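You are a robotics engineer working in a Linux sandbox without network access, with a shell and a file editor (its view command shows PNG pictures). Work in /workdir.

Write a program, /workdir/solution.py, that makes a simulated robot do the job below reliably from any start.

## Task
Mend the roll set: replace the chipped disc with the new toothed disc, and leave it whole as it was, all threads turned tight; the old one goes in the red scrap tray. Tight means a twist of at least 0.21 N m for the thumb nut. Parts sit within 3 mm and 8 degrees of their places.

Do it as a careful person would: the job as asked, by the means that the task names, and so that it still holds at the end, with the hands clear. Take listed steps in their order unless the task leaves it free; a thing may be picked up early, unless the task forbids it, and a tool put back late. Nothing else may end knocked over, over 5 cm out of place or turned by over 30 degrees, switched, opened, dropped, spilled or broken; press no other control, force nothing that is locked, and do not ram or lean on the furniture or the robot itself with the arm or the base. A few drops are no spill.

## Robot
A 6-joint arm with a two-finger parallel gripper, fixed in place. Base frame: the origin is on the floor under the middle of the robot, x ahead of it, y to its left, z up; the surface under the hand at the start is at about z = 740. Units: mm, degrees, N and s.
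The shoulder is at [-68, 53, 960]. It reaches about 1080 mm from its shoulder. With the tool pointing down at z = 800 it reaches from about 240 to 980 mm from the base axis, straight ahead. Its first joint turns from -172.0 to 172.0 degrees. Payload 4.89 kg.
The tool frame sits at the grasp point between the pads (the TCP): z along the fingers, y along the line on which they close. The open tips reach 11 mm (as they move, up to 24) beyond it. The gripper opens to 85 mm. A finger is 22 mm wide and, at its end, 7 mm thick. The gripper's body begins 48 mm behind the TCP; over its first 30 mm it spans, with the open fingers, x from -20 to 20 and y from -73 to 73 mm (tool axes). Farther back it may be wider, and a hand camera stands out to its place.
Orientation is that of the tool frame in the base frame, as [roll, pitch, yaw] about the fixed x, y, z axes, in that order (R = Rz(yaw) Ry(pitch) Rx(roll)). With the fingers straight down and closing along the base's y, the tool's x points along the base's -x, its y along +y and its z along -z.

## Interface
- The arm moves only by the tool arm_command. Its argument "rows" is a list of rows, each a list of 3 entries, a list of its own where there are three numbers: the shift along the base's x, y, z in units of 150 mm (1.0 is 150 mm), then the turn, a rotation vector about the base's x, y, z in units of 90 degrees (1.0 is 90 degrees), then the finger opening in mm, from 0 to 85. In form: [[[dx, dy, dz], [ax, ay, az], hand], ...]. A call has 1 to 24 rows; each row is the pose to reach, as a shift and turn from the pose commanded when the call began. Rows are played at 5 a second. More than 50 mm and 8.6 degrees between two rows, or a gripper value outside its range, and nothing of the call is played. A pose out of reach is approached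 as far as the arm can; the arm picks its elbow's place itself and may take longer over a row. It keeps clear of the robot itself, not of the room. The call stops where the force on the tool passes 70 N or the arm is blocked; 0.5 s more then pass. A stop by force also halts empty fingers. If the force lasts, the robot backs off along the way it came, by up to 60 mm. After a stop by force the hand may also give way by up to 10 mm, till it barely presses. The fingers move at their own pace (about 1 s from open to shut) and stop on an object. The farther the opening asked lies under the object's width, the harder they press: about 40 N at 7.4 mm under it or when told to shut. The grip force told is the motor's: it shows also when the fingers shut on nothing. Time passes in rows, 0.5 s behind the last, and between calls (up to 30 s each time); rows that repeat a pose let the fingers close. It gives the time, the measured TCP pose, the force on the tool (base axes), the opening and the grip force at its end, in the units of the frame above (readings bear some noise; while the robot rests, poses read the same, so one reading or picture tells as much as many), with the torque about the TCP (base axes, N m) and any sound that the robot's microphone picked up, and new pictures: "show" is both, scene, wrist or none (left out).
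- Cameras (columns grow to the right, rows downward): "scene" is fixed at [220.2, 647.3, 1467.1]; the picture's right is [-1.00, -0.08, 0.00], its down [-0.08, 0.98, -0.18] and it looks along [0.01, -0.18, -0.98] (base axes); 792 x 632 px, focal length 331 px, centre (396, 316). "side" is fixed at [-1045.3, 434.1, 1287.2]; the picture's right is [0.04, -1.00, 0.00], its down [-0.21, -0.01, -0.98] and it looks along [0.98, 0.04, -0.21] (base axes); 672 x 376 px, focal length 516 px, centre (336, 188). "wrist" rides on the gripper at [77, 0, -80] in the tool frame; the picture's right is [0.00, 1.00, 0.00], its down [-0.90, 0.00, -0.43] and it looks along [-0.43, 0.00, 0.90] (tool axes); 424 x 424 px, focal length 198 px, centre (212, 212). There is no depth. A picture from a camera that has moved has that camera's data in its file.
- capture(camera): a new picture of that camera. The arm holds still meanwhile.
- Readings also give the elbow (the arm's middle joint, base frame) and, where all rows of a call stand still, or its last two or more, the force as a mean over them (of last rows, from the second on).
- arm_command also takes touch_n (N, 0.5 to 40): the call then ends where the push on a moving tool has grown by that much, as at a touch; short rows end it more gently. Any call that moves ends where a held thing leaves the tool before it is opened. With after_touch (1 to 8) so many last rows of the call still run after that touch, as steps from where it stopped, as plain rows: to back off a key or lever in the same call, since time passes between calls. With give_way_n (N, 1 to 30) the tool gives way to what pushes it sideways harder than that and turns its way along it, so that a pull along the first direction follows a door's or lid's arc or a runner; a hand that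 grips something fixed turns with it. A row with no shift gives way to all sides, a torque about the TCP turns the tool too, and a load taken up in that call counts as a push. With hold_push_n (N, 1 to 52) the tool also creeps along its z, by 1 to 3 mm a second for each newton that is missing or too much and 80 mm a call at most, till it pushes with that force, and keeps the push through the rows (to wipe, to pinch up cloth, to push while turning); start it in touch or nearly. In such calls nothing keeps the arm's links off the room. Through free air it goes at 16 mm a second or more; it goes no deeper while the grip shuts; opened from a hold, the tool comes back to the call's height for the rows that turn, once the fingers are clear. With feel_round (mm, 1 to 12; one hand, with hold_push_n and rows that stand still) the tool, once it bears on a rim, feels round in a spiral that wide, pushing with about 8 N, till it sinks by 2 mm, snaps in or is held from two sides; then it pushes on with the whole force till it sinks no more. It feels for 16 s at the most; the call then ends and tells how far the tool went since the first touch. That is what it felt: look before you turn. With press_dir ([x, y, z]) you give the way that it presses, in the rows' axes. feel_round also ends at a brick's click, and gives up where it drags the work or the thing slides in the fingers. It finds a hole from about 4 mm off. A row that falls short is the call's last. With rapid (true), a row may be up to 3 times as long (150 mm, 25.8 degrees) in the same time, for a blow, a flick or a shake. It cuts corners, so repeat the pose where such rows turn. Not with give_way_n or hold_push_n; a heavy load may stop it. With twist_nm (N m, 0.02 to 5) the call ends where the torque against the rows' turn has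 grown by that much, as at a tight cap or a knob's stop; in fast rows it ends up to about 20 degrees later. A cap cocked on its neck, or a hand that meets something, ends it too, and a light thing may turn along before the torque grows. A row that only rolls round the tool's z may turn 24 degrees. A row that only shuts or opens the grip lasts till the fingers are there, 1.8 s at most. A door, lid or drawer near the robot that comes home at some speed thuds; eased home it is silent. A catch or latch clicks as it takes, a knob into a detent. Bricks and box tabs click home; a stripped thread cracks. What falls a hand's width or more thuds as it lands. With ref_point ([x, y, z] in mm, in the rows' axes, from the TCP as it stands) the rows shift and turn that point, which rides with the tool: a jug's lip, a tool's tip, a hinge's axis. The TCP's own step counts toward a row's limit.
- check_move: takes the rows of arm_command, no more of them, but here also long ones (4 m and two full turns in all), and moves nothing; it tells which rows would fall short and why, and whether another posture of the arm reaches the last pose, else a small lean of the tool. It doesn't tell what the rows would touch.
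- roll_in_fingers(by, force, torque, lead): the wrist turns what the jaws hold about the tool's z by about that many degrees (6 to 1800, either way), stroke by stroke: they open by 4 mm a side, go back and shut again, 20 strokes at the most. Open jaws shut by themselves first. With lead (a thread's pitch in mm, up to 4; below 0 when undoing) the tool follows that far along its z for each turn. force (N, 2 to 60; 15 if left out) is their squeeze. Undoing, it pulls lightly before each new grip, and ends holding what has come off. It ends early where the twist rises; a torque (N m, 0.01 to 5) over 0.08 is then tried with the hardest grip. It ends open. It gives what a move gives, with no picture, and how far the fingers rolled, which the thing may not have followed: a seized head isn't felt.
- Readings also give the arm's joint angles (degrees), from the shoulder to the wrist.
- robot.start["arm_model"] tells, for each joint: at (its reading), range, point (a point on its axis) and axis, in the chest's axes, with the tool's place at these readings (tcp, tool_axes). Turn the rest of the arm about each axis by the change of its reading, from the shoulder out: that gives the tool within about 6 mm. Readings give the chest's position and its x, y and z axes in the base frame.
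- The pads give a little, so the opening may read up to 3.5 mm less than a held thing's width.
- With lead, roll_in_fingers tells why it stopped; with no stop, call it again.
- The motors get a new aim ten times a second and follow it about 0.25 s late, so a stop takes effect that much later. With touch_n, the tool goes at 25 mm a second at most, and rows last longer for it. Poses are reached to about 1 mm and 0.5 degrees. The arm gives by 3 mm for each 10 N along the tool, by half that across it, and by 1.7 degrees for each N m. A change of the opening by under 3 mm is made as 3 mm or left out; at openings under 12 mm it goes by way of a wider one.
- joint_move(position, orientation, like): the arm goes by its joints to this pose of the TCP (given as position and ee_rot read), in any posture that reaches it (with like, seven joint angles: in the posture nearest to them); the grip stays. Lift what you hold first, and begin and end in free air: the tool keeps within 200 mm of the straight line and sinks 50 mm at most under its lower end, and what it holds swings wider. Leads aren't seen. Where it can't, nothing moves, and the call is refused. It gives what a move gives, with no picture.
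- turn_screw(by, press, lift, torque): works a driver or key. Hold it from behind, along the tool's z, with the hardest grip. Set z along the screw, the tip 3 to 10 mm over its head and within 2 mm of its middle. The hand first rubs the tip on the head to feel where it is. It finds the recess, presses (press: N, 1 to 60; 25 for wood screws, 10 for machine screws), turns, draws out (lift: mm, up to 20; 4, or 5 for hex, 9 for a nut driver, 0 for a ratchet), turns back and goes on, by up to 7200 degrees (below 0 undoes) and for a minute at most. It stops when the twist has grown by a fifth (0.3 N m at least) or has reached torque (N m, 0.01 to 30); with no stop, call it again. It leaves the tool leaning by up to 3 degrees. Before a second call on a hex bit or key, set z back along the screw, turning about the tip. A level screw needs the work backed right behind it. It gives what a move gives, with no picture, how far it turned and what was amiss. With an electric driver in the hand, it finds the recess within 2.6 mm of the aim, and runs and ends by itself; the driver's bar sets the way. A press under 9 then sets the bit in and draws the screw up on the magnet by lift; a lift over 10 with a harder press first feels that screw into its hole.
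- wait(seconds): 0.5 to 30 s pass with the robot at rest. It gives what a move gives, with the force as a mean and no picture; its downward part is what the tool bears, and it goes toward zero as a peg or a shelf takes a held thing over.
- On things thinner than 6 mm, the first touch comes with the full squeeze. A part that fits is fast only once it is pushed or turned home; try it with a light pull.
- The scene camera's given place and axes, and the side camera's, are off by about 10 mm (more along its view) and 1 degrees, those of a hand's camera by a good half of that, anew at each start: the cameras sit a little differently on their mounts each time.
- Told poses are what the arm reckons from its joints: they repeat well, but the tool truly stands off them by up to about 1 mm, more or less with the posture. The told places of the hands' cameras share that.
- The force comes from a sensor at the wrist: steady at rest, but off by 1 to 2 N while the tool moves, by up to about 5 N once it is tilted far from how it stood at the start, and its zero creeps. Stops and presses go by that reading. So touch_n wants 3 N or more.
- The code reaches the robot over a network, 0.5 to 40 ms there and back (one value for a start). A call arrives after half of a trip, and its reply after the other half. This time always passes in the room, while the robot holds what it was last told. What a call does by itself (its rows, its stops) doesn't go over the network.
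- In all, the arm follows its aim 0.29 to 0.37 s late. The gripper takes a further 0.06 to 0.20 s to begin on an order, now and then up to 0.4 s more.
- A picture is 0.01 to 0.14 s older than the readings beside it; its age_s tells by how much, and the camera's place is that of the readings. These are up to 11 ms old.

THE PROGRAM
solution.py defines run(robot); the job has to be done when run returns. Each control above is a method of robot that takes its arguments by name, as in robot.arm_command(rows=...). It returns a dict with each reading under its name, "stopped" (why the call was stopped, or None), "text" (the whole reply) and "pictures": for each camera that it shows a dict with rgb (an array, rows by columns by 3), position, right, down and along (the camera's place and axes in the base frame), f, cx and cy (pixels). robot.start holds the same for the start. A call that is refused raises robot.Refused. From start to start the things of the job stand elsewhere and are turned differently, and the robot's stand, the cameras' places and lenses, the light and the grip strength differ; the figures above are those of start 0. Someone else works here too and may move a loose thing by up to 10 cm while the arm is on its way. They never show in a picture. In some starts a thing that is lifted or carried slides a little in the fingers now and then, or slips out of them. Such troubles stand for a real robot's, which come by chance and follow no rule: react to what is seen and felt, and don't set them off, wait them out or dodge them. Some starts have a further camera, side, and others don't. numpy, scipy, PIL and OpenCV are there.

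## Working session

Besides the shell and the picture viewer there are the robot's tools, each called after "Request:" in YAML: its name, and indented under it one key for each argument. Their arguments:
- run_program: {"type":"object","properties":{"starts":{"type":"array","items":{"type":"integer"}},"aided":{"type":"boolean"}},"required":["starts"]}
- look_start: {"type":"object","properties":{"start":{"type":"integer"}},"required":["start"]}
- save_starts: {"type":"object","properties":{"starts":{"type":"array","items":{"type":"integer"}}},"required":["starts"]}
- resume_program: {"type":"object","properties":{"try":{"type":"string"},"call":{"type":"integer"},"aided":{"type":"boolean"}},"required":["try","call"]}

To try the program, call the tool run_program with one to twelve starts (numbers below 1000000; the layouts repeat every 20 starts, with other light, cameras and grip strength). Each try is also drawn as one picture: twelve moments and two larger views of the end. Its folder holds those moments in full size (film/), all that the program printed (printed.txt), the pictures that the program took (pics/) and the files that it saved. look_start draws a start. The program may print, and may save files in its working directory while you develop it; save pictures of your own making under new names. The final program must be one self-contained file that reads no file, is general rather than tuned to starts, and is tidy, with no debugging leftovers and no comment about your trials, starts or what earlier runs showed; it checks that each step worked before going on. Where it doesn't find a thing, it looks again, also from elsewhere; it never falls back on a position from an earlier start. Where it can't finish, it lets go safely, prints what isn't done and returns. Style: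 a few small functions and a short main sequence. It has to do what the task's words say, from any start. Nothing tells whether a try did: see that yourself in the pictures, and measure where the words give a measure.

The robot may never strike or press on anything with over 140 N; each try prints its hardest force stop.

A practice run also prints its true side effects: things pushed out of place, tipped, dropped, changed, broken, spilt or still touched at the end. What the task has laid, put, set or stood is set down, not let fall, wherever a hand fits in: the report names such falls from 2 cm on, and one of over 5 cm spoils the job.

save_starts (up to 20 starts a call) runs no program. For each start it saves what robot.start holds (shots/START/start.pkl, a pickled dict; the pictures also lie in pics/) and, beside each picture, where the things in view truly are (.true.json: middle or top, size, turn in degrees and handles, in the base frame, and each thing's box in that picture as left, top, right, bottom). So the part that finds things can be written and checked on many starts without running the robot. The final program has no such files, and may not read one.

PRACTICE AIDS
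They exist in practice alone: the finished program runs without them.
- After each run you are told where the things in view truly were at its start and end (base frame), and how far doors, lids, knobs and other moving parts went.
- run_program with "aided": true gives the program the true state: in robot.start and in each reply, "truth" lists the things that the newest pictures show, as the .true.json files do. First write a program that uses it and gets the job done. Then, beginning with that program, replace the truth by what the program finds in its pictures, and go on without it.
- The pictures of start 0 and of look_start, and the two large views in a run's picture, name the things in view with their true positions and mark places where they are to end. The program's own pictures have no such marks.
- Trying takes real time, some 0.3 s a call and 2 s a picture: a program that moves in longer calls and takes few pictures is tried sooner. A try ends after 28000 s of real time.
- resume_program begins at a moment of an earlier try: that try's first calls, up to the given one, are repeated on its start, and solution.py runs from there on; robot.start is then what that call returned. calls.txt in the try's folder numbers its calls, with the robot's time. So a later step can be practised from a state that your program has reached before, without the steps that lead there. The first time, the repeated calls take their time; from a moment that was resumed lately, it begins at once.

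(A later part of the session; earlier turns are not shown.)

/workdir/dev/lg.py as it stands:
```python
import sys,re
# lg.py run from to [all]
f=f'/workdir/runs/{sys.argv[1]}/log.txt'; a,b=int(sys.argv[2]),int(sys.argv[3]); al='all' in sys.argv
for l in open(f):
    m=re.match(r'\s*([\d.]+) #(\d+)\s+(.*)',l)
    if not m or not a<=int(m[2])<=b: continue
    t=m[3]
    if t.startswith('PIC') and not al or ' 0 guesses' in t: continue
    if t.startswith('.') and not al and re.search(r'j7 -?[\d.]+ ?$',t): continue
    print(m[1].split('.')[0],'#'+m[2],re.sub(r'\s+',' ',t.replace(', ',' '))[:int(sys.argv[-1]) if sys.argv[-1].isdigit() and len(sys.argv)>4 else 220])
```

```bash
cd /workdir; python3 dev/lg.py 012_start26 0 30 150 | head -40; echo; python3 dev/lg.py 012_start2 0 500 150 | grep -E "calib|hold|insert|tighten|SETB"; echo;  python3 dev/lg.py 012_start33 0 500 150 | grep -E "calib|hold|insert|tighten|SETB"
```

```text
0 #0 > survey
6 #7 = sightings roll frame 3 guesses 0.56 [390.6 374.67 740. -24.63]
6 #7 = sightings scrap tray 6 guesses 0.41 [722.84 496.73 740. 132.38]
6 #7 = sightings new disc 6 guesses last moved [ 4.68 0.38 0. 0. 0. -4.16] q 0.24
6 #7 = sightings new disc 6 guesses 0.56 [285.51 644.44 740. -3.21]
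26 #9 = sightings roll frame 1 guesses last moved [ 0.8 -5.44 0. 0. 0. 0.25] q 0.35
26 #9 = sightings roll frame 2 guesses last moved [-1.93 -0.6 0. 0. 0. -0.84] q 0.17
26 #9 > search roll frame
33 #11 = sightings roll frame 1 guesses 0.47 [390.51 377.4 740. -24.46]
33 #11 = sightings roll frame 2 guesses 0.48 [390.52 377.4 740. -24.47]
41 #13 = sightings roll frame 1 guesses last moved [-0.29 -3.19 0. 0. 0. -0.15] q 0.34
41 #13 = sightings roll frame 2 guesses last moved [-1.94 -0.4 0. 0. 0. -0.89] q 0.17
41 #13 > search roll frame
47 #15 = sightings roll frame 1 guesses 0.49 [390.65 377.33 740. -24.5 ]
47 #15 = sightings roll frame 2 guesses 0.49 [390.65 377.32 740. -24.48]
55 #17 = sightings roll frame 1 guesses 0.50 [392.53 380.06 740. -24.18]
55 #17 = sightings roll frame 2 guesses 0.50 [392.53 380.06 740. -24.18]
62 #19 = sightings roll frame 1 guesses 0.47 [390.87 381.19 740. -24.38]
62 #19 = sightings roll frame 4 guesses 0.47 [390.86 381.19 740. -24.38]
71 #21 = sightings roll frame 1 guesses last moved [-2.68 -0.33 0. 0. 0. -0.39] q 0.29
71 #21 = sightings roll frame 1 guesses last moved [ 0.07 0.94 0. 0. 0. -0.68] q 0.29
71 #21 > search roll frame
77 #23 = sightings roll frame 1 guesses 0.51 [390.19 377.71 740. -24.47]
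77 #23 = sightings roll frame 2 guesses 0.50 [390.19 377.72 740. -24.48]
85 #25 = sightings roll frame 1 guesses last moved [-1.77 -2.47 0. 0. 0. 0.27] q 0.27
85 #25 = sightings roll frame 1 guesses last moved [-0.32 1.09 0. 0. 0. -0.73] q 0.28
85 #25 > search roll frame
90 #27 = sightings roll frame 1 guesses 0.49 [390.41 377.45 740. -24.41]
90 #27 = sightings roll frame 2 guesses 0.49 [390.41 377.45 740. -24.39]
99 #29 = sightings roll frame 1 guesses last moved [-1.3 -2.52 0. 0. 0. 0.39] q 0.26
99 #29 = sightings roll frame 1 guesses last moved [-0.01 0.7 0. 0. 0. -0.83] q 0.28
99 #29 > search roll frame

48 #18 = calibrate mount [ 6.07 -1.53 -0.93 0.11 -0.21 0.57] frame [357.97 519.87 740. 0. 0. 13.48]
66 #25 = close_on hand crank hold [ 0.18 -0.46 -29.28 0.05 0.04 -0.06] moved [-0.08 -0.68 0. 0. 0. -0.11] q 0.61
161 #71 = close_on left thumb nut hold [ -0.07 -0.03 -25.41 0.03 -0.02 5.82] moved [-0.1 -0.05 0. 0. -0. 5.8 ] q 0.71
258 #117 = close_on right thumb nut hold [ -0.28 0.05 -25.52 -0.03 0.04 -5.03] moved [-0.06 0.08 0. 0. -0. -5.03] q 0.69
284 #133 = close_on bearing plate hold [ -0.25 -0.01 -23.88 0.04 0.12 0.09] moved [-0.32 -0.41 0. 0. 0. 0.16] q 0.70
310 #149 = close_on upper disc hold [ 0.37 -0.21 -22.53 -0.05 0.23 0.35] moved [0. 0.16 0. 0. 0. 0.27] q 0.47
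337 #165 = close_on spacing collar hold [ 0.59 -0.12 -25.35 0.07 0.29 -5.95] moved [ 0.74 -0.11 0. 0. 0. -5.86] q 0.53
363 #181 = close_on chipped disc hold [ 0.35 -0.07 -22.85 -0.19 0.11 0.04] moved [ 0.51 0.01 0. 0. 0. -0.27] q 0.48
395 #202 = close_on new disc hold [ -0.15 0.02 -23.03 -0.28 0.34 -120.2 ] moved [ 0.32 0.27 0. 0. 0. -0.13] q 0.82
402 #206 = hold moved [ 0.11 0.23 0. -0. -0. -0.07] q 0.68
410 #210 = insert off [ 0.53 -0.18 -0.26 0.13 0.26 -0.19]
427 #223 = close_on spacing collar hold [ 0.18 0.05 -25.07 -0.12 0.2 60.23] moved [ 0.54 -0.74 0. 0. 0. 0.39] q 0.86
436 #227 = hold moved [-0.05 -0.14 0. 0. 0. 2.78] q 0.67
442 #230 = insert off [ 0.29 -0.23 0.27 0.01 -0.11 -0.22]
456 #242 = close_on upper disc hold [ 0.22 -0.07 -23.2 -0.25 -0.01 -60.03] moved [-0.16 0.11 0. 0. 0. -0.07] q 0.79
461 #245 = hold moved [ 0.15 0.06 0. 0. 0. -0.09] q 0.65
470 #249 = insert off [ 0.13 0.26 -0.11 -0.01 0.09 -0.01]
484 #261 = close_on bearing plate hold [ 0.24 0.02 -23.79 0.14 -0.28 -0.06] moved [ 0.32 0.03 0. 0. 0. -0.07] q 0.76
490 #264 = hold moved [-0.13 -0.04 -0. -0. -0. 0.09] q 0.80
498 #268 = insert off [ 0.04 -0.32 -0.01 -0.06 -0.02 -0.15]
511 #280 = close_on right thumb nut hold [ -0.29 0.01 -25.22 -0.22 -0.14 -61.27] moved [-0.25 -0.32 0. 0. 0. -1.27] q 0.71
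517 #283 = hold moved [ 0.01 -0.14 0. 0. 0. 3.85] q 0.57
521 #286 = insert off [-0.13 -0.03 -0.58 -0.05 -0.09 -0.26]
596 #328 = tighten twist 0.39
610 #340 = close_on left thumb nut hold [ -0.54 -0.07 -26.04 0.12 -0.15 30.19] moved [-0.43 0.21 0. 0. 0. 0.15] q 0.68
617 #343 = hold moved [-0.02 0.08 -0. 0. -0. 1.58] q 0.63
621 #346 = insert off [-0.49 -0.04 -0.46 0.06 -0.08 -0.1 ]
706 #393 = tighten twist 0.42
721 #405 = close_on hand crank hold [ 0.22 0.01 -29.24 0.06 -0.11 -0.44] moved [ 0.21 -0.31 0. 0. 0. 0.19] q 0.69
725 #408 = hold moved [-0.01 -0.03 0. 0. 0. 0.25] q 0.72
731 #411 = insert off [-0.68 0.31 0.04 0.16 0.11 -0.27]

45 #18 = calibrate mount [-0.69 3.86 -2.54 -0.35 0.25 0.01] frame [508.39 476.47 740. 0. 0. -52.71]
63 #25 = close_on hand crank hold [ 1.07 0.63 -28.88 0.33 0.13 0.12] moved [0.64 0.06 0. 0. 0. 0.21] q 0.53
157 #71 = close_on left thumb nut hold [ -0.6 0.34 -25.53 0.07 -0.03 0.55] moved [-1.02 0.12 0. 0. 0. 0.55] q 0.84
254 #117 = close_on right thumb nut hold [ -0.39 0.44 -25.81 0.02 -0.04 -1.1 ] moved [-0.5 0.45 0. -0. 0. -1.05] q 0.89
278 #133 = close_on bearing plate hold [ -0.75 0.46 -24.01 -0.05 0.33 -0.15] moved [-0.42 0.51 0. 0. 0. -0.21] q 0.66
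301 #149 = close_on upper disc hold [ -1.21 0.37 -22.94 -0.01 -0.08 0.18] moved [-1.01 0.77 0. 0. 0. 0.07] q 0.52
326 #165 = close_on spacing collar hold [ -0.02 0.45 -25.45 -0.08 0.24 4.53] moved [-0.09 0.17 0. 0. 0. 4.57] q 0.56
353 #182 !! SETBACK close_on the fingers did not close on it
353 #182 !! SETBACK pick_seated the fingers did not close on it
361 #190 = close_on chipped disc hold [ -0.59 0.37 -23.4 0.05 0.08 0.32] moved [-0.49 0.09 0. 0. 0. 0.15] q 0.41
390 #210 = close_on new disc hold [ 5.17 0.36 -25.1 -12.45 -7.11 119.59] moved [0.33 0.23 0. 0. 0. 0.22] q 0.70
395 #213 = hold moved [-0.66 -1.28 0. -0. 0. -3.98] q 0.83
395 #213 !! SETBACK install it has slid in the fingers
420 #230 = close_on new disc hold [ -0.45 0.43 -22.54 -0.21 0.15 0.33] moved [-0.41 0.98 0. 0. 0. 0.12] q 0.69
425 #233 = hold moved [ 0.05 -0.04 -0. -0. 0. -0.04] q 0.75
443 #237 . 2 {'hold_push_n': 8 'feel_round': 3} [520.8 460.3 798.8] [179.9 -0.2 -43.2] F [-1.5 0.7 0.9] T 0.01 w 48.0 40.7 j7 -103.7 stopped in row 2: it sank 
444 #238 = insert off [-0.8 -1.22 -0.26 -0.21 0.06 -0.03]
459 #250 = close_on spacing collar hold [ -0.96 0.39 -25.34 -0. -0.07 -1.8 ] moved [-0.73 0.22 0. 0. 0. -1.73] q 0.85
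465 #253 = hold moved [ 0.01 0.04 0. 0. 0. -0.71] q 0.73
471 #256 = insert off [-0.48 -0.24 0.23 -0.01 0.07 -0.32]
485 #268 = close_on upper disc hold [ 0.12 0.44 -22.71 0.06 0.02 -0.24] moved [-0.17 0.75 0. 0. 0. 0.06] q 0.63
491 #271 = hold moved [-0.12 -0.04 0. -0. 0. -0.09] q 0.65
509 #275 . 2 {'hold_push_n': 8 'feel_round': 3} [496.3 492.6 808.6] [179.6 0.3 -52.0] F [-1.1 1.7 1.1] T 0.02 w 48.0 39.4 j7 -91.3 stopped in row 2: it sank an
510 #276 = insert off [-0.79 -0.96 0.11 -0.34 -0.22 -0.45]
523 #288 = close_on bearing plate hold [ -0.68 0.47 -24.51 0.2 -0.08 0.23] moved [-0.28 -0.07 0. 0. 0. -0.04] q 0.73
528 #291 = hold moved [-0.14 -0.01 0. -0. -0. -0.1 ] q 0.71
538 #295 . 2 {'hold_push_n': 8 'feel_round': 3} [508.8 476.0 821.5] [179.7 -0.1 -52.6] F [-0.5 -0.3 0.1] T -0.02 w 40.0 39.9 j7 -92.4 stopped in row 2: it sank
539 #296 = insert off [-1.02 -0.15 0.01 -0.1 0.18 -0.21]
556 #312 = close_on right thumb nut hold [ -0.43 0.52 -25.36 -0. -0.02 -63.22] moved [-0.88 -0.14 0. 0. 0. -3.3 ] q 0.79
560 #315 = hold moved [ 0.02 -0.02 0. -0. 0. -0.96] q 0.85
570 #319 . 2 {'hold_push_n': 8 'feel_round': 3} [553.7 415.9 839.8] [179.6 -0.1 -49.4] F [0.1 0.2 0.9] T 0.02 w 28.8 37.8 j7 -102.4 stopped in row 2: it sank a
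571 #320 = insert off [-1.41 -0.44 -0.44 -0.31 0.12 0.06]
652 #361 = tighten twist 0.43
668 #373 = close_on left thumb nut hold [ -0.27 0.37 -25.3 -0.13 0.07 -3.65] moved [-0.63 0.37 0. 0. 0. -3.19] q 0.77
673 #376 = hold moved [-0.05 -0.02 0. 0. -0. -0.32] q 0.86
682 #380 . 2 {'hold_push_n': 8 'feel_round': 3} [460.7 537.5 839.4] [-179.9 -0.1 -48.9] F [0.0 0.1 0.7] T 0.02 w 30.0 41.6 j7 -89.3 stopped in row 2: it sank a
684 #381 = insert off [-2.35 0.41 -0.11 -0.03 0.02 -0.17]
773 #430 = tighten twist 0.36
789 #442 = close_on hand crank hold [ 0.31 0.49 -29.23 -0.12 -0.02 -1.92] moved [-0.14 0.62 0. 0. 0. -0.44] q 0.70
792 #445 = hold moved [ 0.02 -0.09 0. 0. 0. 0.23] q 0.70
798 #448 = insert off [-0.19 0.6 0.13 -0.02 0.02 -0.6 ]
```

View /workdir/runs/012_start2/film.png

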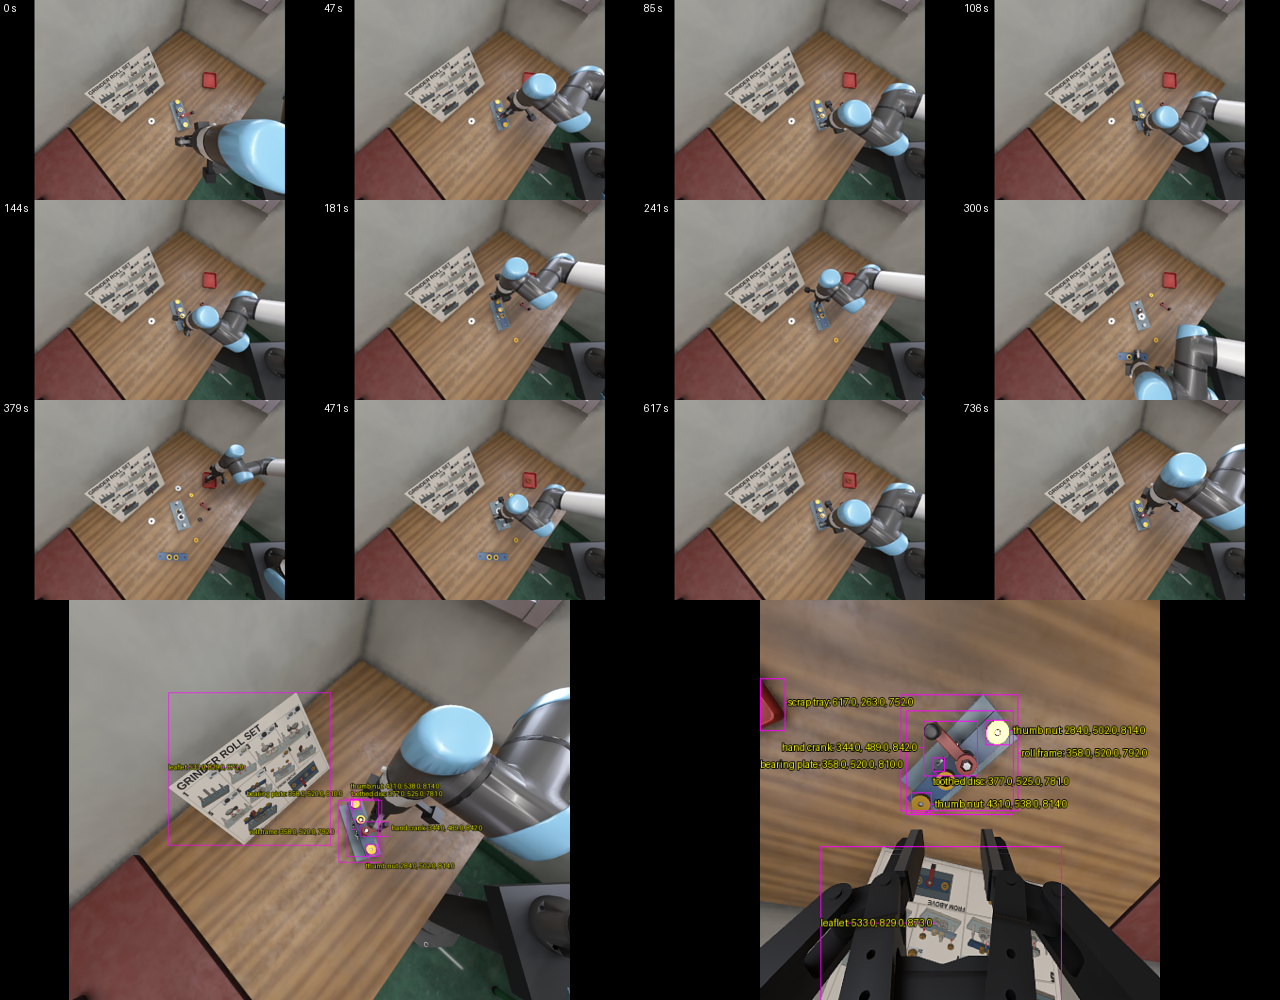

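```bash
cd /workdir; ls; ls dev runs; cat dev/p1_vision.py
```

```text
dev
pics
runs
shots
solution.py
start0
v
dev:
base.py
build.py
chk.py
dims.py
e1.py
e2.py
e3.py
e4.py
e5.py
e6.py
e7.py
e8.py
ed.py
geo.py
hook.py
lg.py
m0.npy
m2.npy
mod.py
ortho.py
p1_vision.py
p2_things.py
p3_job.py
sheet.py
sol.py
t1.py
t2.py
t3.py
t4.py
t5.py
t6.py
t7.py
t8.py
util.py

runs:
002_start0
003_start2
004_start2
005_start2
006_start2
007_start2
008_start2
009_start21
009_start23
009_start26
009_start29
009_start30
009_start33
009_start34
009_start36
009_start37
009_start39
010_start2
011_start2
012_start2
012_start26
012_start33
from dataclasses import dataclass

import cv2
import numpy as np
from scipy import ndimage
from scipy.spatial import ConvexHull
from scipy.spatial.transform import Rotation

inv = np.linalg.inv
norm = np.linalg.norm

TABLE = 740.0
FLAT = (0, 1, 5)


# ---------------------------------------------------------------- geometry

def rigid(x=0.0, y=0.0, z=0.0, rx=0.0, ry=0.0, rz=0.0):
    """A 4x4 pose from a shift (mm) and a rotation vector (degrees)."""
    pose = np.eye(4)
    pose[:3, :3] = cv2.Rodrigues(np.radians([rx, ry, rz]))[0]
    pose[:3, 3] = x, y, z
    return pose


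def apply(pose, points):
    return np.asarray(points, float) @ pose[:3, :3].T + pose[:3, 3]


def turn_of(pose):
    return Rotation.from_matrix(pose[:3, :3]).as_rotvec(degrees=True)


def yaw_of(pose):
    return np.degrees(np.arctan2(pose[1, 0], pose[0, 0]))


def wrap(angle, period=360):
    return (angle + period / 2) % period - period / 2


def apart(a, b):
    return norm(a[:2, 3] - b[:2, 3])


def polar(radius, degrees):
    angle = np.radians(degrees)
    return np.stack([radius * np.cos(angle), radius * np.sin(angle)], -1)


def circle(diameter, x=0):
    return polar(diameter / 2, np.arange(0, 360, 10)) + [x, 0]


def hexagon(flats, x=0, turn=0):
    return polar(flats / 3 ** 0.5, np.arange(30, 390, 60) + turn) + [x, 0]


def box(length, width, x=0, corner=0):
    corners = np.array([[1, 1], [-1, 1], [-1, -1], [1, -1]]) * [length / 2 - corner, width / 2 - corner] + [x, 0]
    if not corner:
        return corners
    return np.vstack([c + polar(corner, np.arange(0, 91, 30) + 90 * i) for i, c in enumerate(corners)])


def trace(outline, z, top):
    """Rows of (point, direction, top) about 1.2 mm apart on an outline."""
    rows = []
    for a, b in zip(outline, np.roll(outline, -1, 0)):
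        count = max(1, round(norm(b - a) / 1.2))
        rows += [[*(a + (b - a) * (i + 0.5) / count), z, *((b - a) / norm(b - a)), 0, top] for i in range(count)]
    return rows


def solid(corners):
    """The planes that bound the convex hull of some corners."""
    return np.unique(ConvexHull(corners).equations.round(5), axis=0)


def column(outline, low, high):
    return solid([[x, y, z] for x, y in outline for z in (low, high)])


class Shape:
    """A body of upright prisms, each (outline, bottom, top, bores...), as edge points and convex solids."""

    def __init__(self, *prisms):
        self.prisms = prisms
        edges = np.array([row for outline, low, high, *bores in prisms for line in (outline, *bores)
                          for row in trace(line, low, 0) + trace(line, high, 1)])
        self.points, self.directions, self.top = edges[:, :3], edges[:, 3:6], edges[:, 6] > 0
        self.solids = [[column(outline, low, high)] + [column(bore, low - 1, high + 1) for bore in bores]
                       for outline, low, high, *bores in prisms]
        self.radius = norm(self.points[:, :2], axis=1).max()

    def placed(self, pose):
        """The prisms, shifted and turned about the vertical."""
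        def shifted(outline):
            return outline @ pose[:2, :2].T + pose[:2, 3]
        return [(shifted(outline), low + pose[2, 3], high + pose[2, 3], *map(shifted, bores))
                for outline, low, high, *bores in self.prisms]


def hidden(points, eye, solids, slack):
    """Which points the solids (each a hull and its bores, all thinner by slack) hide from the eye."""
    def span(planes, shrink):
        near = points @ planes[:, :3].T + planes[:, 3] + shrink
        far = planes[:, :3] @ eye + planes[:, 3] + shrink
        cut = near / np.where(near == far, 1e-9, near - far)
        return np.where(near >= far, cut, 0).max(1).clip(0), np.where(near < far, cut, 1).min(1).clip(None, 1)
    result = np.zeros(len(points), bool)
    for hull, *bores in solids:
        enter, leave = span(hull, slack)
        blocked = enter < leave
        for bore in bores:
            first, last = span(bore, -slack)
            blocked &= (first > enter) | (last < leave)
        result |= blocked
    return result


# ---------------------------------------------------------------- vision

def told_pose(picture):
    return np.vstack([np.transpose([picture[key] for key in ('right', 'down', 'along', 'position')]), [0, 0, 0, 1]])


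def hand_solids(opening):
    """The gripper's body, pads and links in the tool frame."""
    gap = opening / 2
    tip = np.interp(opening, [28, 40, 48, 60, 85], [23.8, 22.5, 21.4, 18.9, 10.8])
    solids = [[column(box(76, 80), -75, -52)]]
    for side in (-1, 1):
        link = (gap, tip - 38), (gap + 30, tip - 38), (12, -60), (73, -60)
        solids += [[column(box(22, 8) + [0, side * (gap + 4)], tip - 40, tip)],
                   [solid([[x, side * y, z] for x in (-19, 19) for y, z in link])]]
    return solids


class View:
    """A picture of the hand camera, the camera's pose and the solids that stand in its way."""

    def __init__(self, picture, tool, mount, opening):
        self.rgb = picture['rgb'].astype(np.float32)
        self.focal, self.centre = picture['f'], np.array([picture['cx'], picture['cy']]) - 0.5
        self.tool, self.camera = tool, tool @ mount
        self.screens = [(self.tool, hand_solids(opening))]

    def project(self, points, shift=np.eye(4)):
        local = apply(inv(self.camera @ shift), points)
        return self.centre + self.focal * local[..., :2] / np.maximum(local[..., 2:], 1)

    def sees(self, points, margin=0.5):
        pixels = self.project(points)
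        seen = ((pixels > 4) & (pixels < np.array(self.rgb.shape[1::-1]) - 5)).all(-1)
        for pose, solids in self.screens:
            seen[seen] = ~hidden(apply(inv(pose), points[seen]), apply(inv(pose), self.camera[:3, 3]), solids, -margin)
        return seen

    def colours(self, pixels):
        x, y = np.moveaxis(pixels.astype(np.float32), -1, 0)
        return cv2.remap(self.rgb, x, y, cv2.INTER_CUBIC, borderMode=cv2.BORDER_REPLICATE).clip(0)

    def flat(self, grid, z):
        """The picture as it falls on a grid of (x, y) at one height."""
        return self.colours(self.project(np.dstack([grid, np.full(grid.shape[:2], z)])))

    def sees_flat(self, grid, z):
        return self.sees(np.dstack([grid, np.full(grid.shape[:2], z)]), 4)


def match_edges(view, shape, pose, reach):
    """Pairs the visible edge points with the sharpest colour step up to reach pixels across them.

    Returns the points, the steps' pixels, the ways across and how distinct each step is (0 to 1).
    """
    seen = view.sees(apply(pose, shape.points))
    seen[seen] = ~hidden(shape.points[seen], apply(inv(pose), view.camera[:3, 3]), shape.solids, 0.2)
    points = shape.points[seen]
    if not len(points):
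        return points, np.zeros((0, 2)), np.zeros((0, 2)), np.zeros(0)
    pixels = view.project(apply(pose, points))
    along = view.project(apply(pose, points + 0.5 * shape.directions[seen])) - pixels
    along /= norm(along, axis=1, keepdims=True) + 1e-9
    across = along[:, ::-1] * [1, -1]
    steps = np.arange(-reach - 0.5, reach + 0.6, 0.5)
    line = pixels[:, None] + steps[:, None] * across[:, None]

    def slope(way):
        return norm(view.colours(line + 0.6 * way[:, None]) - view.colours(line - 0.6 * way[:, None]), axis=2)
    sharp = slope(across)
    peak = (sharp[:, 1:-1] >= sharp[:, :-2]) & (sharp[:, 1:-1] > sharp[:, 2:])
    contrast = ((sharp - slope(along)).clip(0) / (4 + 0.08 * view.colours(line).mean(2)))[:, 1:-1] * peak
    rows, best = np.arange(len(points)), (contrast * np.exp(-2 * (steps[1:-1] / reach) ** 2)).argmax(1)
    before, at, after = (sharp[rows, best + i] for i in range(3))
    offset = steps[best + 1] + (0.25 * (after - before) / np.maximum(2 * at - before - after, 1e-3)).clip(-0.5, 0.5)
    return points, pixels + offset[:, None] * across, across, 1 - 1 / (1 + contrast[rows, best] ** 2)


def adjust(pose, views, matches, spread, free, cameras=False):
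    """Moves a pose about its free axes, and the cameras if asked, so that matched edges meet.

    Returns the pose and the share of edge points that then lie on a distinct edge.
    """
    weights = np.concatenate([match[3] for match in matches])
    if len(weights) < 30:
        return pose, 0.0
    axes = np.eye(12)[[*free, *(range(6, 12) if cameras else ())]]

    def misses(change):
        moved, shift = pose @ rigid(*change[:6]), rigid(*change[6:])
        return np.concatenate([((view.project(apply(moved, points), shift) - found) * across).sum(1)
                               for view, (points, found, across, _) in zip(views, matches)])
    change = np.zeros(12)
    miss = misses(change)
    slopes = np.array([misses(0.01 * axis) - miss for axis in axes]) / 0.01
    for _ in range(6):
        trusted = slopes * weights / (1 + (miss / spread) ** 2)
        change -= np.linalg.solve(trusted @ slopes.T + 0.02 * np.eye(len(axes)), trusted @ miss) @ axes
        miss = misses(change)
    for view in views:
        view.camera = view.camera @ rigid(*change[6:])
    return pose @ rigid(*change[:6]), float(np.mean(weights * (abs(miss) < 0.8)))


def fit(shape, pose, views, free=FLAT, reaches=(4, 3, 2, 1.5, 1.5), cameras=False):
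    """Settles a shape on its edges in the views. Returns the pose and how well it fits (0 to 1)."""
    for reach in reaches:
        matches = [match_edges(view, shape, pose, reach) for view in views]
        pose, quality = adjust(pose, views, matches, 0.3 * reach, free, cameras)
    return pose, quality


def edge_field(image, seen):
    """The edges of an image as two channels: their doubled angle, with a length of up to 1."""
    image = cv2.GaussianBlur(image, (0, 0), 0.7)
    slope = (cv2.Sobel(image, -1, 1, 0) + 1j * cv2.Sobel(image, -1, 0, 1)) / 8
    field = seen * (slope ** 2).sum(2) / ((abs(slope) ** 2).sum(2) + (3 + 0.05 * image.mean(2)) ** 2)
    return np.dstack([field.real, field.imag]).astype(np.float32)


def edge_pattern(points, directions, half):
    """What edge_field shows for edge points, given in pixels from the middle of a square."""
    pattern = np.zeros((2 * half + 1, 2 * half + 1), complex)
    x, y = (points.T + half).round().astype(int)
    np.add.at(pattern, (y, x), 1j * directions[:, 0] - directions[:, 1])
    pattern = ndimage.gaussian_filter(pattern, 0.9)
    pattern = pattern ** 2 / (abs(pattern) + 1e-9)
    return np.dstack([pattern.real, pattern.imag]).astype(np.float32)


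def scan(view, shape, period, level, centre, radius, count=6):
    """The likeliest poses of a shape that stands on a level within a radius of a centre."""
    step = max((view.camera[2, 3] - level) / view.focal, shape.radius / 35, 0.9)
    half, reach = int(shape.radius / step) + 3, int(radius / step)
    axis = step * np.arange(-reach - half, reach + half + 1)
    grid = np.dstack(np.meshgrid(axis, axis)) + centre
    top = shape.top & ~hidden(shape.points, np.array([0, 0, 1e4]), shape.solids, 0.2)
    heights = shape.points[:, 2]
    layers = [(top & (heights == z), level + z) for z in np.unique(heights[top])]
    layers = [(rows, z) for rows, z in layers if rows.sum() > 0.05 * top.sum()]
    fields = [edge_field(view.flat(grid, z), view.sees_flat(grid, z)) for _, z in layers]
    yaws = np.arange(0, period, np.degrees(1.8 * step / shape.radius))
    scores = np.zeros((len(yaws), 2 * reach + 1, 2 * reach + 1), np.float32)
    for score, yaw in zip(scores, yaws):
        turn = rigid(rz=yaw)
        for (rows, _), field in zip(layers, fields):
            pattern = edge_pattern(apply(turn, shape.points[rows])[:, :2] / step, apply(turn, shape.directions[rows]), half)
            score += cv2.matchTemplate(field, pattern, cv2.TM_CCORR)
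    best = scores.max(0)
    peaks = np.argwhere((best == ndimage.maximum_filter(best, half)) & (best > 0.4 * best.max()))
    peaks = sorted(peaks, key=lambda peak: -best[tuple(peak)])[:count]
    return [rigid(*grid[y + half, x + half], level, rz=yaws[scores[:, y, x].argmax()]) for y, x in peaks]
```

```bash
cd /workdir; cat dev/p2_things.py
```

```text
def chroma(rgb):
    """Redness and yellowness as one complex number that doesn't depend on brightness."""
    logs = np.log(rgb + 4)
    return logs[..., 0] - logs[..., 1] + 1j * (logs[..., 1] - logs[..., 2])


def colour_name(rgb):
    tint = chroma(rgb)
    if tint.real > 0.4:
        return 'red' if tint.imag < 0.3 else 'rust'
    if tint.imag > 0.45 + tint.real:
        return 'brass'
    if rgb.min() > 190:
        return 'glint'
    return 'blue' if tint.real + tint.imag < -0.35 else 'dark' if rgb.max() < 85 else 'grey'


# ---------------------------------------------------------------- the things

@dataclass(eq=False)
class Kind:
    shape: Shape
    period: float        # it looks the same after this turn
    face: list           # points on its upper face
    colours: tuple       # what that face may look like
    width: float = 0     # between the fingers, which close along its y
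    height: float = 0    # of the TCP over its bottom when it is gripped
    twins: tuple = (0,)  # turns after which it looks nearly the same


@dataclass(eq=False)
class Thing:
    name: str
    kind: Kind
    seat: np.ndarray = None  # its place in the frame
    entry: float = 0         # the height in the frame at which it clears its shafts or studs
    seated: bool = True
    pose: np.ndarray = None


def ring(radius, z):
    return [[x, y, z] for x, y in circle(2 * radius)]


TEETH = np.vstack([polar(np.array([20.1, 24.1, 24.1, 20.1]), tooth + np.array([-9, -4, 4, 9]))
                   for tooth in range(0, 360, 30)])
BORE = hexagon(14.4)
STUDS, SHAFTS = (-76, 76), (-20, 20)

DISC = Kind(Shape((TEETH, 0, 10, BORE)), 60, ring(14, 10), ('grey', 'glint', 'dark'), 48, 23, (0, 30))
CHIPPED = Kind(DISC.shape, 60, DISC.face, ('rust',), 48, 23, (0, 30))
COLLAR = Kind(Shape((circle(28), 0, 10, BORE)), 60, ring(11, 10), ('dark', 'grey'), 28, 25.3, (0, 15, 30, 45))
NUT = Kind(Shape((circle(30), 3, 14, circle(8))), 30, ring(9, 14), ('brass', 'glint'), 29.5, 25.5)
PLATE = Kind(Shape((box(184, 40), 0, 10, *[circle(8.2, x) for x in STUDS], *[circle(16.5, x) for x in SHAFTS]),
                   *[(circle(28.2, x), 10, 26, circle(16.5, x)) for x in SHAFTS]),
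             180, [[x, y, 10] for x in (-60, -50, 50, 60) for y in (-12, 0, 12)], ('blue', 'grey'), 40, 24)
CRANK = Kind(Shape((circle(27), 0, 18, hexagon(14.4, turn=30)), (box(56, 15.2, 38.3), 0, 5), (circle(16.4, 58), 6, 37)),
             360, ring(11, 18), ('red', 'rust'), 27, 29)
TRAY = Kind(Shape((box(130, 100, corner=12), 2, 24, box(122, 92, corner=9))), 180, ring(38, 4), ('red',))
BARE_FRAME = [(box(198.6, 89), 0, 14.8), (hexagon(10, -20), 16, 104), (hexagon(10, 20, 10), 16, 82),
              *[(circle(16, x), 16, 57) for x in STUDS], *[(circle(6.3, x), 57, 80) for x in STUDS],
              *DISC.shape.placed(rigid(-20, 0, 26)), *COLLAR.shape.placed(rigid(-20, 0, 36)),
              *COLLAR.shape.placed(rigid(20, 0, 26, rz=10))]
FRAME_FACE = [[x, y, 16] for x in range(-90, 91, 15) for y in (-35, 35)]


def frame_kind(parts):
    """The frame with those parts that sit on it."""
    prisms = [prism for part in parts if part.seated for prism in part.kind.shape.placed(part.seat)]
    return Kind(Shape(*BARE_FRAME, *prisms), 360, FRAME_FACE, ('blue', 'grey', 'glint'), twins=(0, 180))


def looks_like(view, kind, pose):
    face = apply(pose, kind.face)
    seen = view.sees(face)
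    return seen.mean() > 0.25 and colour_name(np.median(view.colours(view.project(face[seen])[None])[0], 0)) in kind.colours


class Table:
    """A map of where the pictures have shown the bare table top."""
    CELL = 5
    AXIS = np.arange(-1300, 1300, CELL)
    GRID = np.dstack(np.meshgrid(AXIS, AXIS))

    def __init__(self):
        self.tint = None
        self.bare = np.zeros(self.GRID.shape[:2], bool)
        self.room = self.depth = np.zeros(self.bare.shape)

    def add(self, view):
        tints = chroma(cv2.blur(view.flat(self.GRID, TABLE), (2, 2)))
        away = norm(self.GRID - view.camera[:2, 3], axis=2)
        seen = away < 800
        seen[seen] = view.sees_flat(self.GRID[seen][None], TABLE)[0]
        if self.tint is None:
            below = tints[seen & (away < 280)]
            self.tint = complex(np.median(below.real), np.median(below.imag))
        ratio = tints / self.tint
        self.bare |= ndimage.binary_opening(seen & (ratio.real > 0.5) & (abs(np.angle(ratio)) < 0.4), iterations=2)
        self.room = ndimage.distance_transform_edt(self.bare) * self.CELL
        labels, _ = ndimage.label(self.bare)
        top = np.argwhere(labels == labels.flat[self.room.argmax()])[:, ::-1].astype(np.int32)
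        outline = cv2.fillConvexPoly(np.zeros(self.bare.shape, np.uint8), cv2.convexHull(top), 1)
        self.depth = ndimage.distance_transform_edt(outline) * self.CELL

    def read(self, layer, points):
        """A layer's values at points: room is the way to anything that isn't bare, depth that to the table's edge."""
        cells = ((np.asarray(points)[..., :2] - self.AXIS[0]) / self.CELL).round().astype(int).clip(0, len(self.AXIS) - 1)
        return layer[cells[..., 1], cells[..., 0]]


# ---------------------------------------------------------------- the arm

TRAVEL, SURVEY = 900.0, 1130.0
ARM_AXIS = np.array([60.0, 0.0])
ROLL_LIMIT = 160
DOWN = rigid(rx=180)
HAND_CAMERA = rigid(77, 0, -80) @ rigid(ry=-25.48) @ rigid(rz=90)


class Setback(Exception):
    """A step went wrong in a way that a new try may mend."""


class Stuck(Exception):
    """The job can't be finished."""


def bearing(point):
    return np.degrees(np.arctan2(point[1] - ARM_AXIS[1], point[0] - ARM_AXIS[0]))


def upright(point, z, yaw=None):
    """The tool pointing down; its camera stands towards yaw, or else towards the robot."""
    return rigid(point[0], point[1], z, rz=bearing(point) + 180 if yaw is None else yaw) @ DOWN


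def raised(pose, by):
    return rigid(z=by) @ pose


def at_height(pose, z):
    return raised(pose, z - pose[2, 3])


def wrist_roll(pose):
    """The angle of the last joint at a pose of the tool."""
    shoulder = bearing(pose[:2, 3]) - np.degrees(np.arcsin(133 / max(norm(pose[:2, 3] - ARM_AXIS), 200)))
    return wrap(shoulder - yaw_of(pose) + 180)


def in_reach(pose):
    """Whether upper arm and forearm span the way from the shoulder to the wrist."""
    wrist = apply(pose, [0, 0, -242])
    return np.hypot((norm(wrist[:2] - ARM_AXIS) ** 2 - 133 ** 2) ** 0.5 - 100, wrist[2] - 960) < 803


class Arm:
    def __init__(self, robot):
        self.robot, self.reading = robot, robot.start
        self.aim, self.opening = self.measured(), 85.0
        self.mount, self.camera_offsets = HAND_CAMERA, []
        self.part = self.hold = None  # what is held, and its pose in the tool frame

    def measured(self):
        pose = rigid(*self.reading['position'])
        pose[:3, :3] = Rotation.from_euler('xyz', self.reading['ee_rot'], degrees=True).as_matrix()
        return pose

    def row(self, pose):
        return [((pose - self.aim)[:3, 3] / 150).tolist(), (turn_of(pose @ inv(self.aim)) / 90).tolist(), self.opening]

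    def play(self, poses, **options):
        """Goes through poses in one call. Returns why the call stopped, if it did."""
        self.reading = self.robot.arm_command(rows=[self.row(pose) for pose in poses], **options)
        stopped = self.reading['stopped']
        self.aim = self.measured() if stopped or 'hold_push_n' in options else poses[-1]
        if self.part and abs(self.reading['width'] - self.part.kind.width) > 5:
            part, self.part = self.part, None
            part.pose = rigid(*self.aim[:2, 3], TABLE, rz=yaw_of(self.aim @ self.hold))
            raise Setback('it slipped from the fingers')
        return stopped

    def path(self, goal, step):
        """A straight way to a goal that keeps the last joint within its range."""
        start = self.aim
        spin = wrap(yaw_of(goal) - yaw_of(start))
        spin += 360 * round((self.reading['joint angles'][-1] - spin - wrist_roll(goal)) / 360)
        shift, tilt = (goal - start)[:3, 3], turn_of(inv(start) @ rigid(rz=-spin) @ goal)
        count = int(max(norm(shift) / step, (abs(spin) + norm(tilt)) / 8)) + 1
        poses = []
        for share in np.arange(1, count + 1) / count:
            pose = rigid(rz=share * spin) @ start @ rigid(0, 0, 0, *(share * tilt))
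            pose[:3, 3] = start[:3, 3] + share * shift
            poses.append(pose)
        return poses

    def follow(self, poses, **options):
        for first in range(0, len(poses), 20):
            stopped = self.play(poses[first:first + 20], **options)
            if stopped:
                return stopped

    def move(self, goal, step=45):
        stopped = self.follow(self.path(goal, step))
        if stopped:
            raise Setback(f'the arm stopped on its way ({stopped})')
        error = (self.measured() - goal)[:3, 3], turn_of(self.measured() @ inv(goal))
        self.aim = rigid(0, 0, 0, *(0.25 * error[1])) @ goal
        self.aim[:3, 3] = goal[:3, 3] + 0.25 * error[0]

    def lower(self, goal, force=5, step=2.5):
        """Goes down to a goal or to a touch. Returns the height that was left."""
        if self.follow(self.path(goal, step), touch_n=force):
            self.aim = at_height(goal, self.aim[2, 3])
        return self.reading['position'][2] - goal[2, 3]

    def travel(self, goal):
        """Rises clear of the work before it goes over to a goal."""
        height = max(TRAVEL, min(goal[2, 3], self.aim[2, 3]))
        if self.aim[2, 3] < height - 5:
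            self.move(at_height(self.aim, height), 20)
        self.move(at_height(goal, max(height, goal[2, 3])))
        if goal[2, 3] < height - 1:
            self.move(goal)

    def grip(self, opening):
        self.opening = float(opening)
        self.play([self.aim])

    def release(self):
        part, self.part = self.part, None
        self.grip(part.kind.width + 11)

    def spin(self, degrees, rise=0.0, **options):
        """Rolls the tool about its axis, anticlockwise as seen from above. Returns why it stopped, if it did."""
        shares = np.linspace(0, 1, int(abs(degrees) / 23) + 2)[1:]
        axis, start = -self.aim[:3, 2], self.aim
        rows = [[(axis * share * rise / 150).tolist(), (axis * share * degrees / 90).tolist(), self.opening] for share in shares]
        before = self.reading['joint angles'][-1]
        self.reading = self.robot.arm_command(rows=rows, **options)
        share = (before - self.reading['joint angles'][-1]) / degrees if self.reading['stopped'] else 1
        self.aim = start @ rigid(z=-share * rise, rz=-share * degrees)
        return self.reading['stopped']

    def look(self):
        picture = self.robot.capture(camera='wrist')['pictures']['wrist']
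        tool = told_pose(picture) @ inv(HAND_CAMERA)
        self.camera_offsets.append(tool[:3, 3] - self.reading['position'])
        tool[:3, 3] -= np.median(self.camera_offsets[-12:], 0)
        view = View(picture, tool, self.mount, self.reading['width'])
        if self.part:
            view.screens.append((view.tool @ self.hold, self.part.kind.shape.solids))
        return view
```

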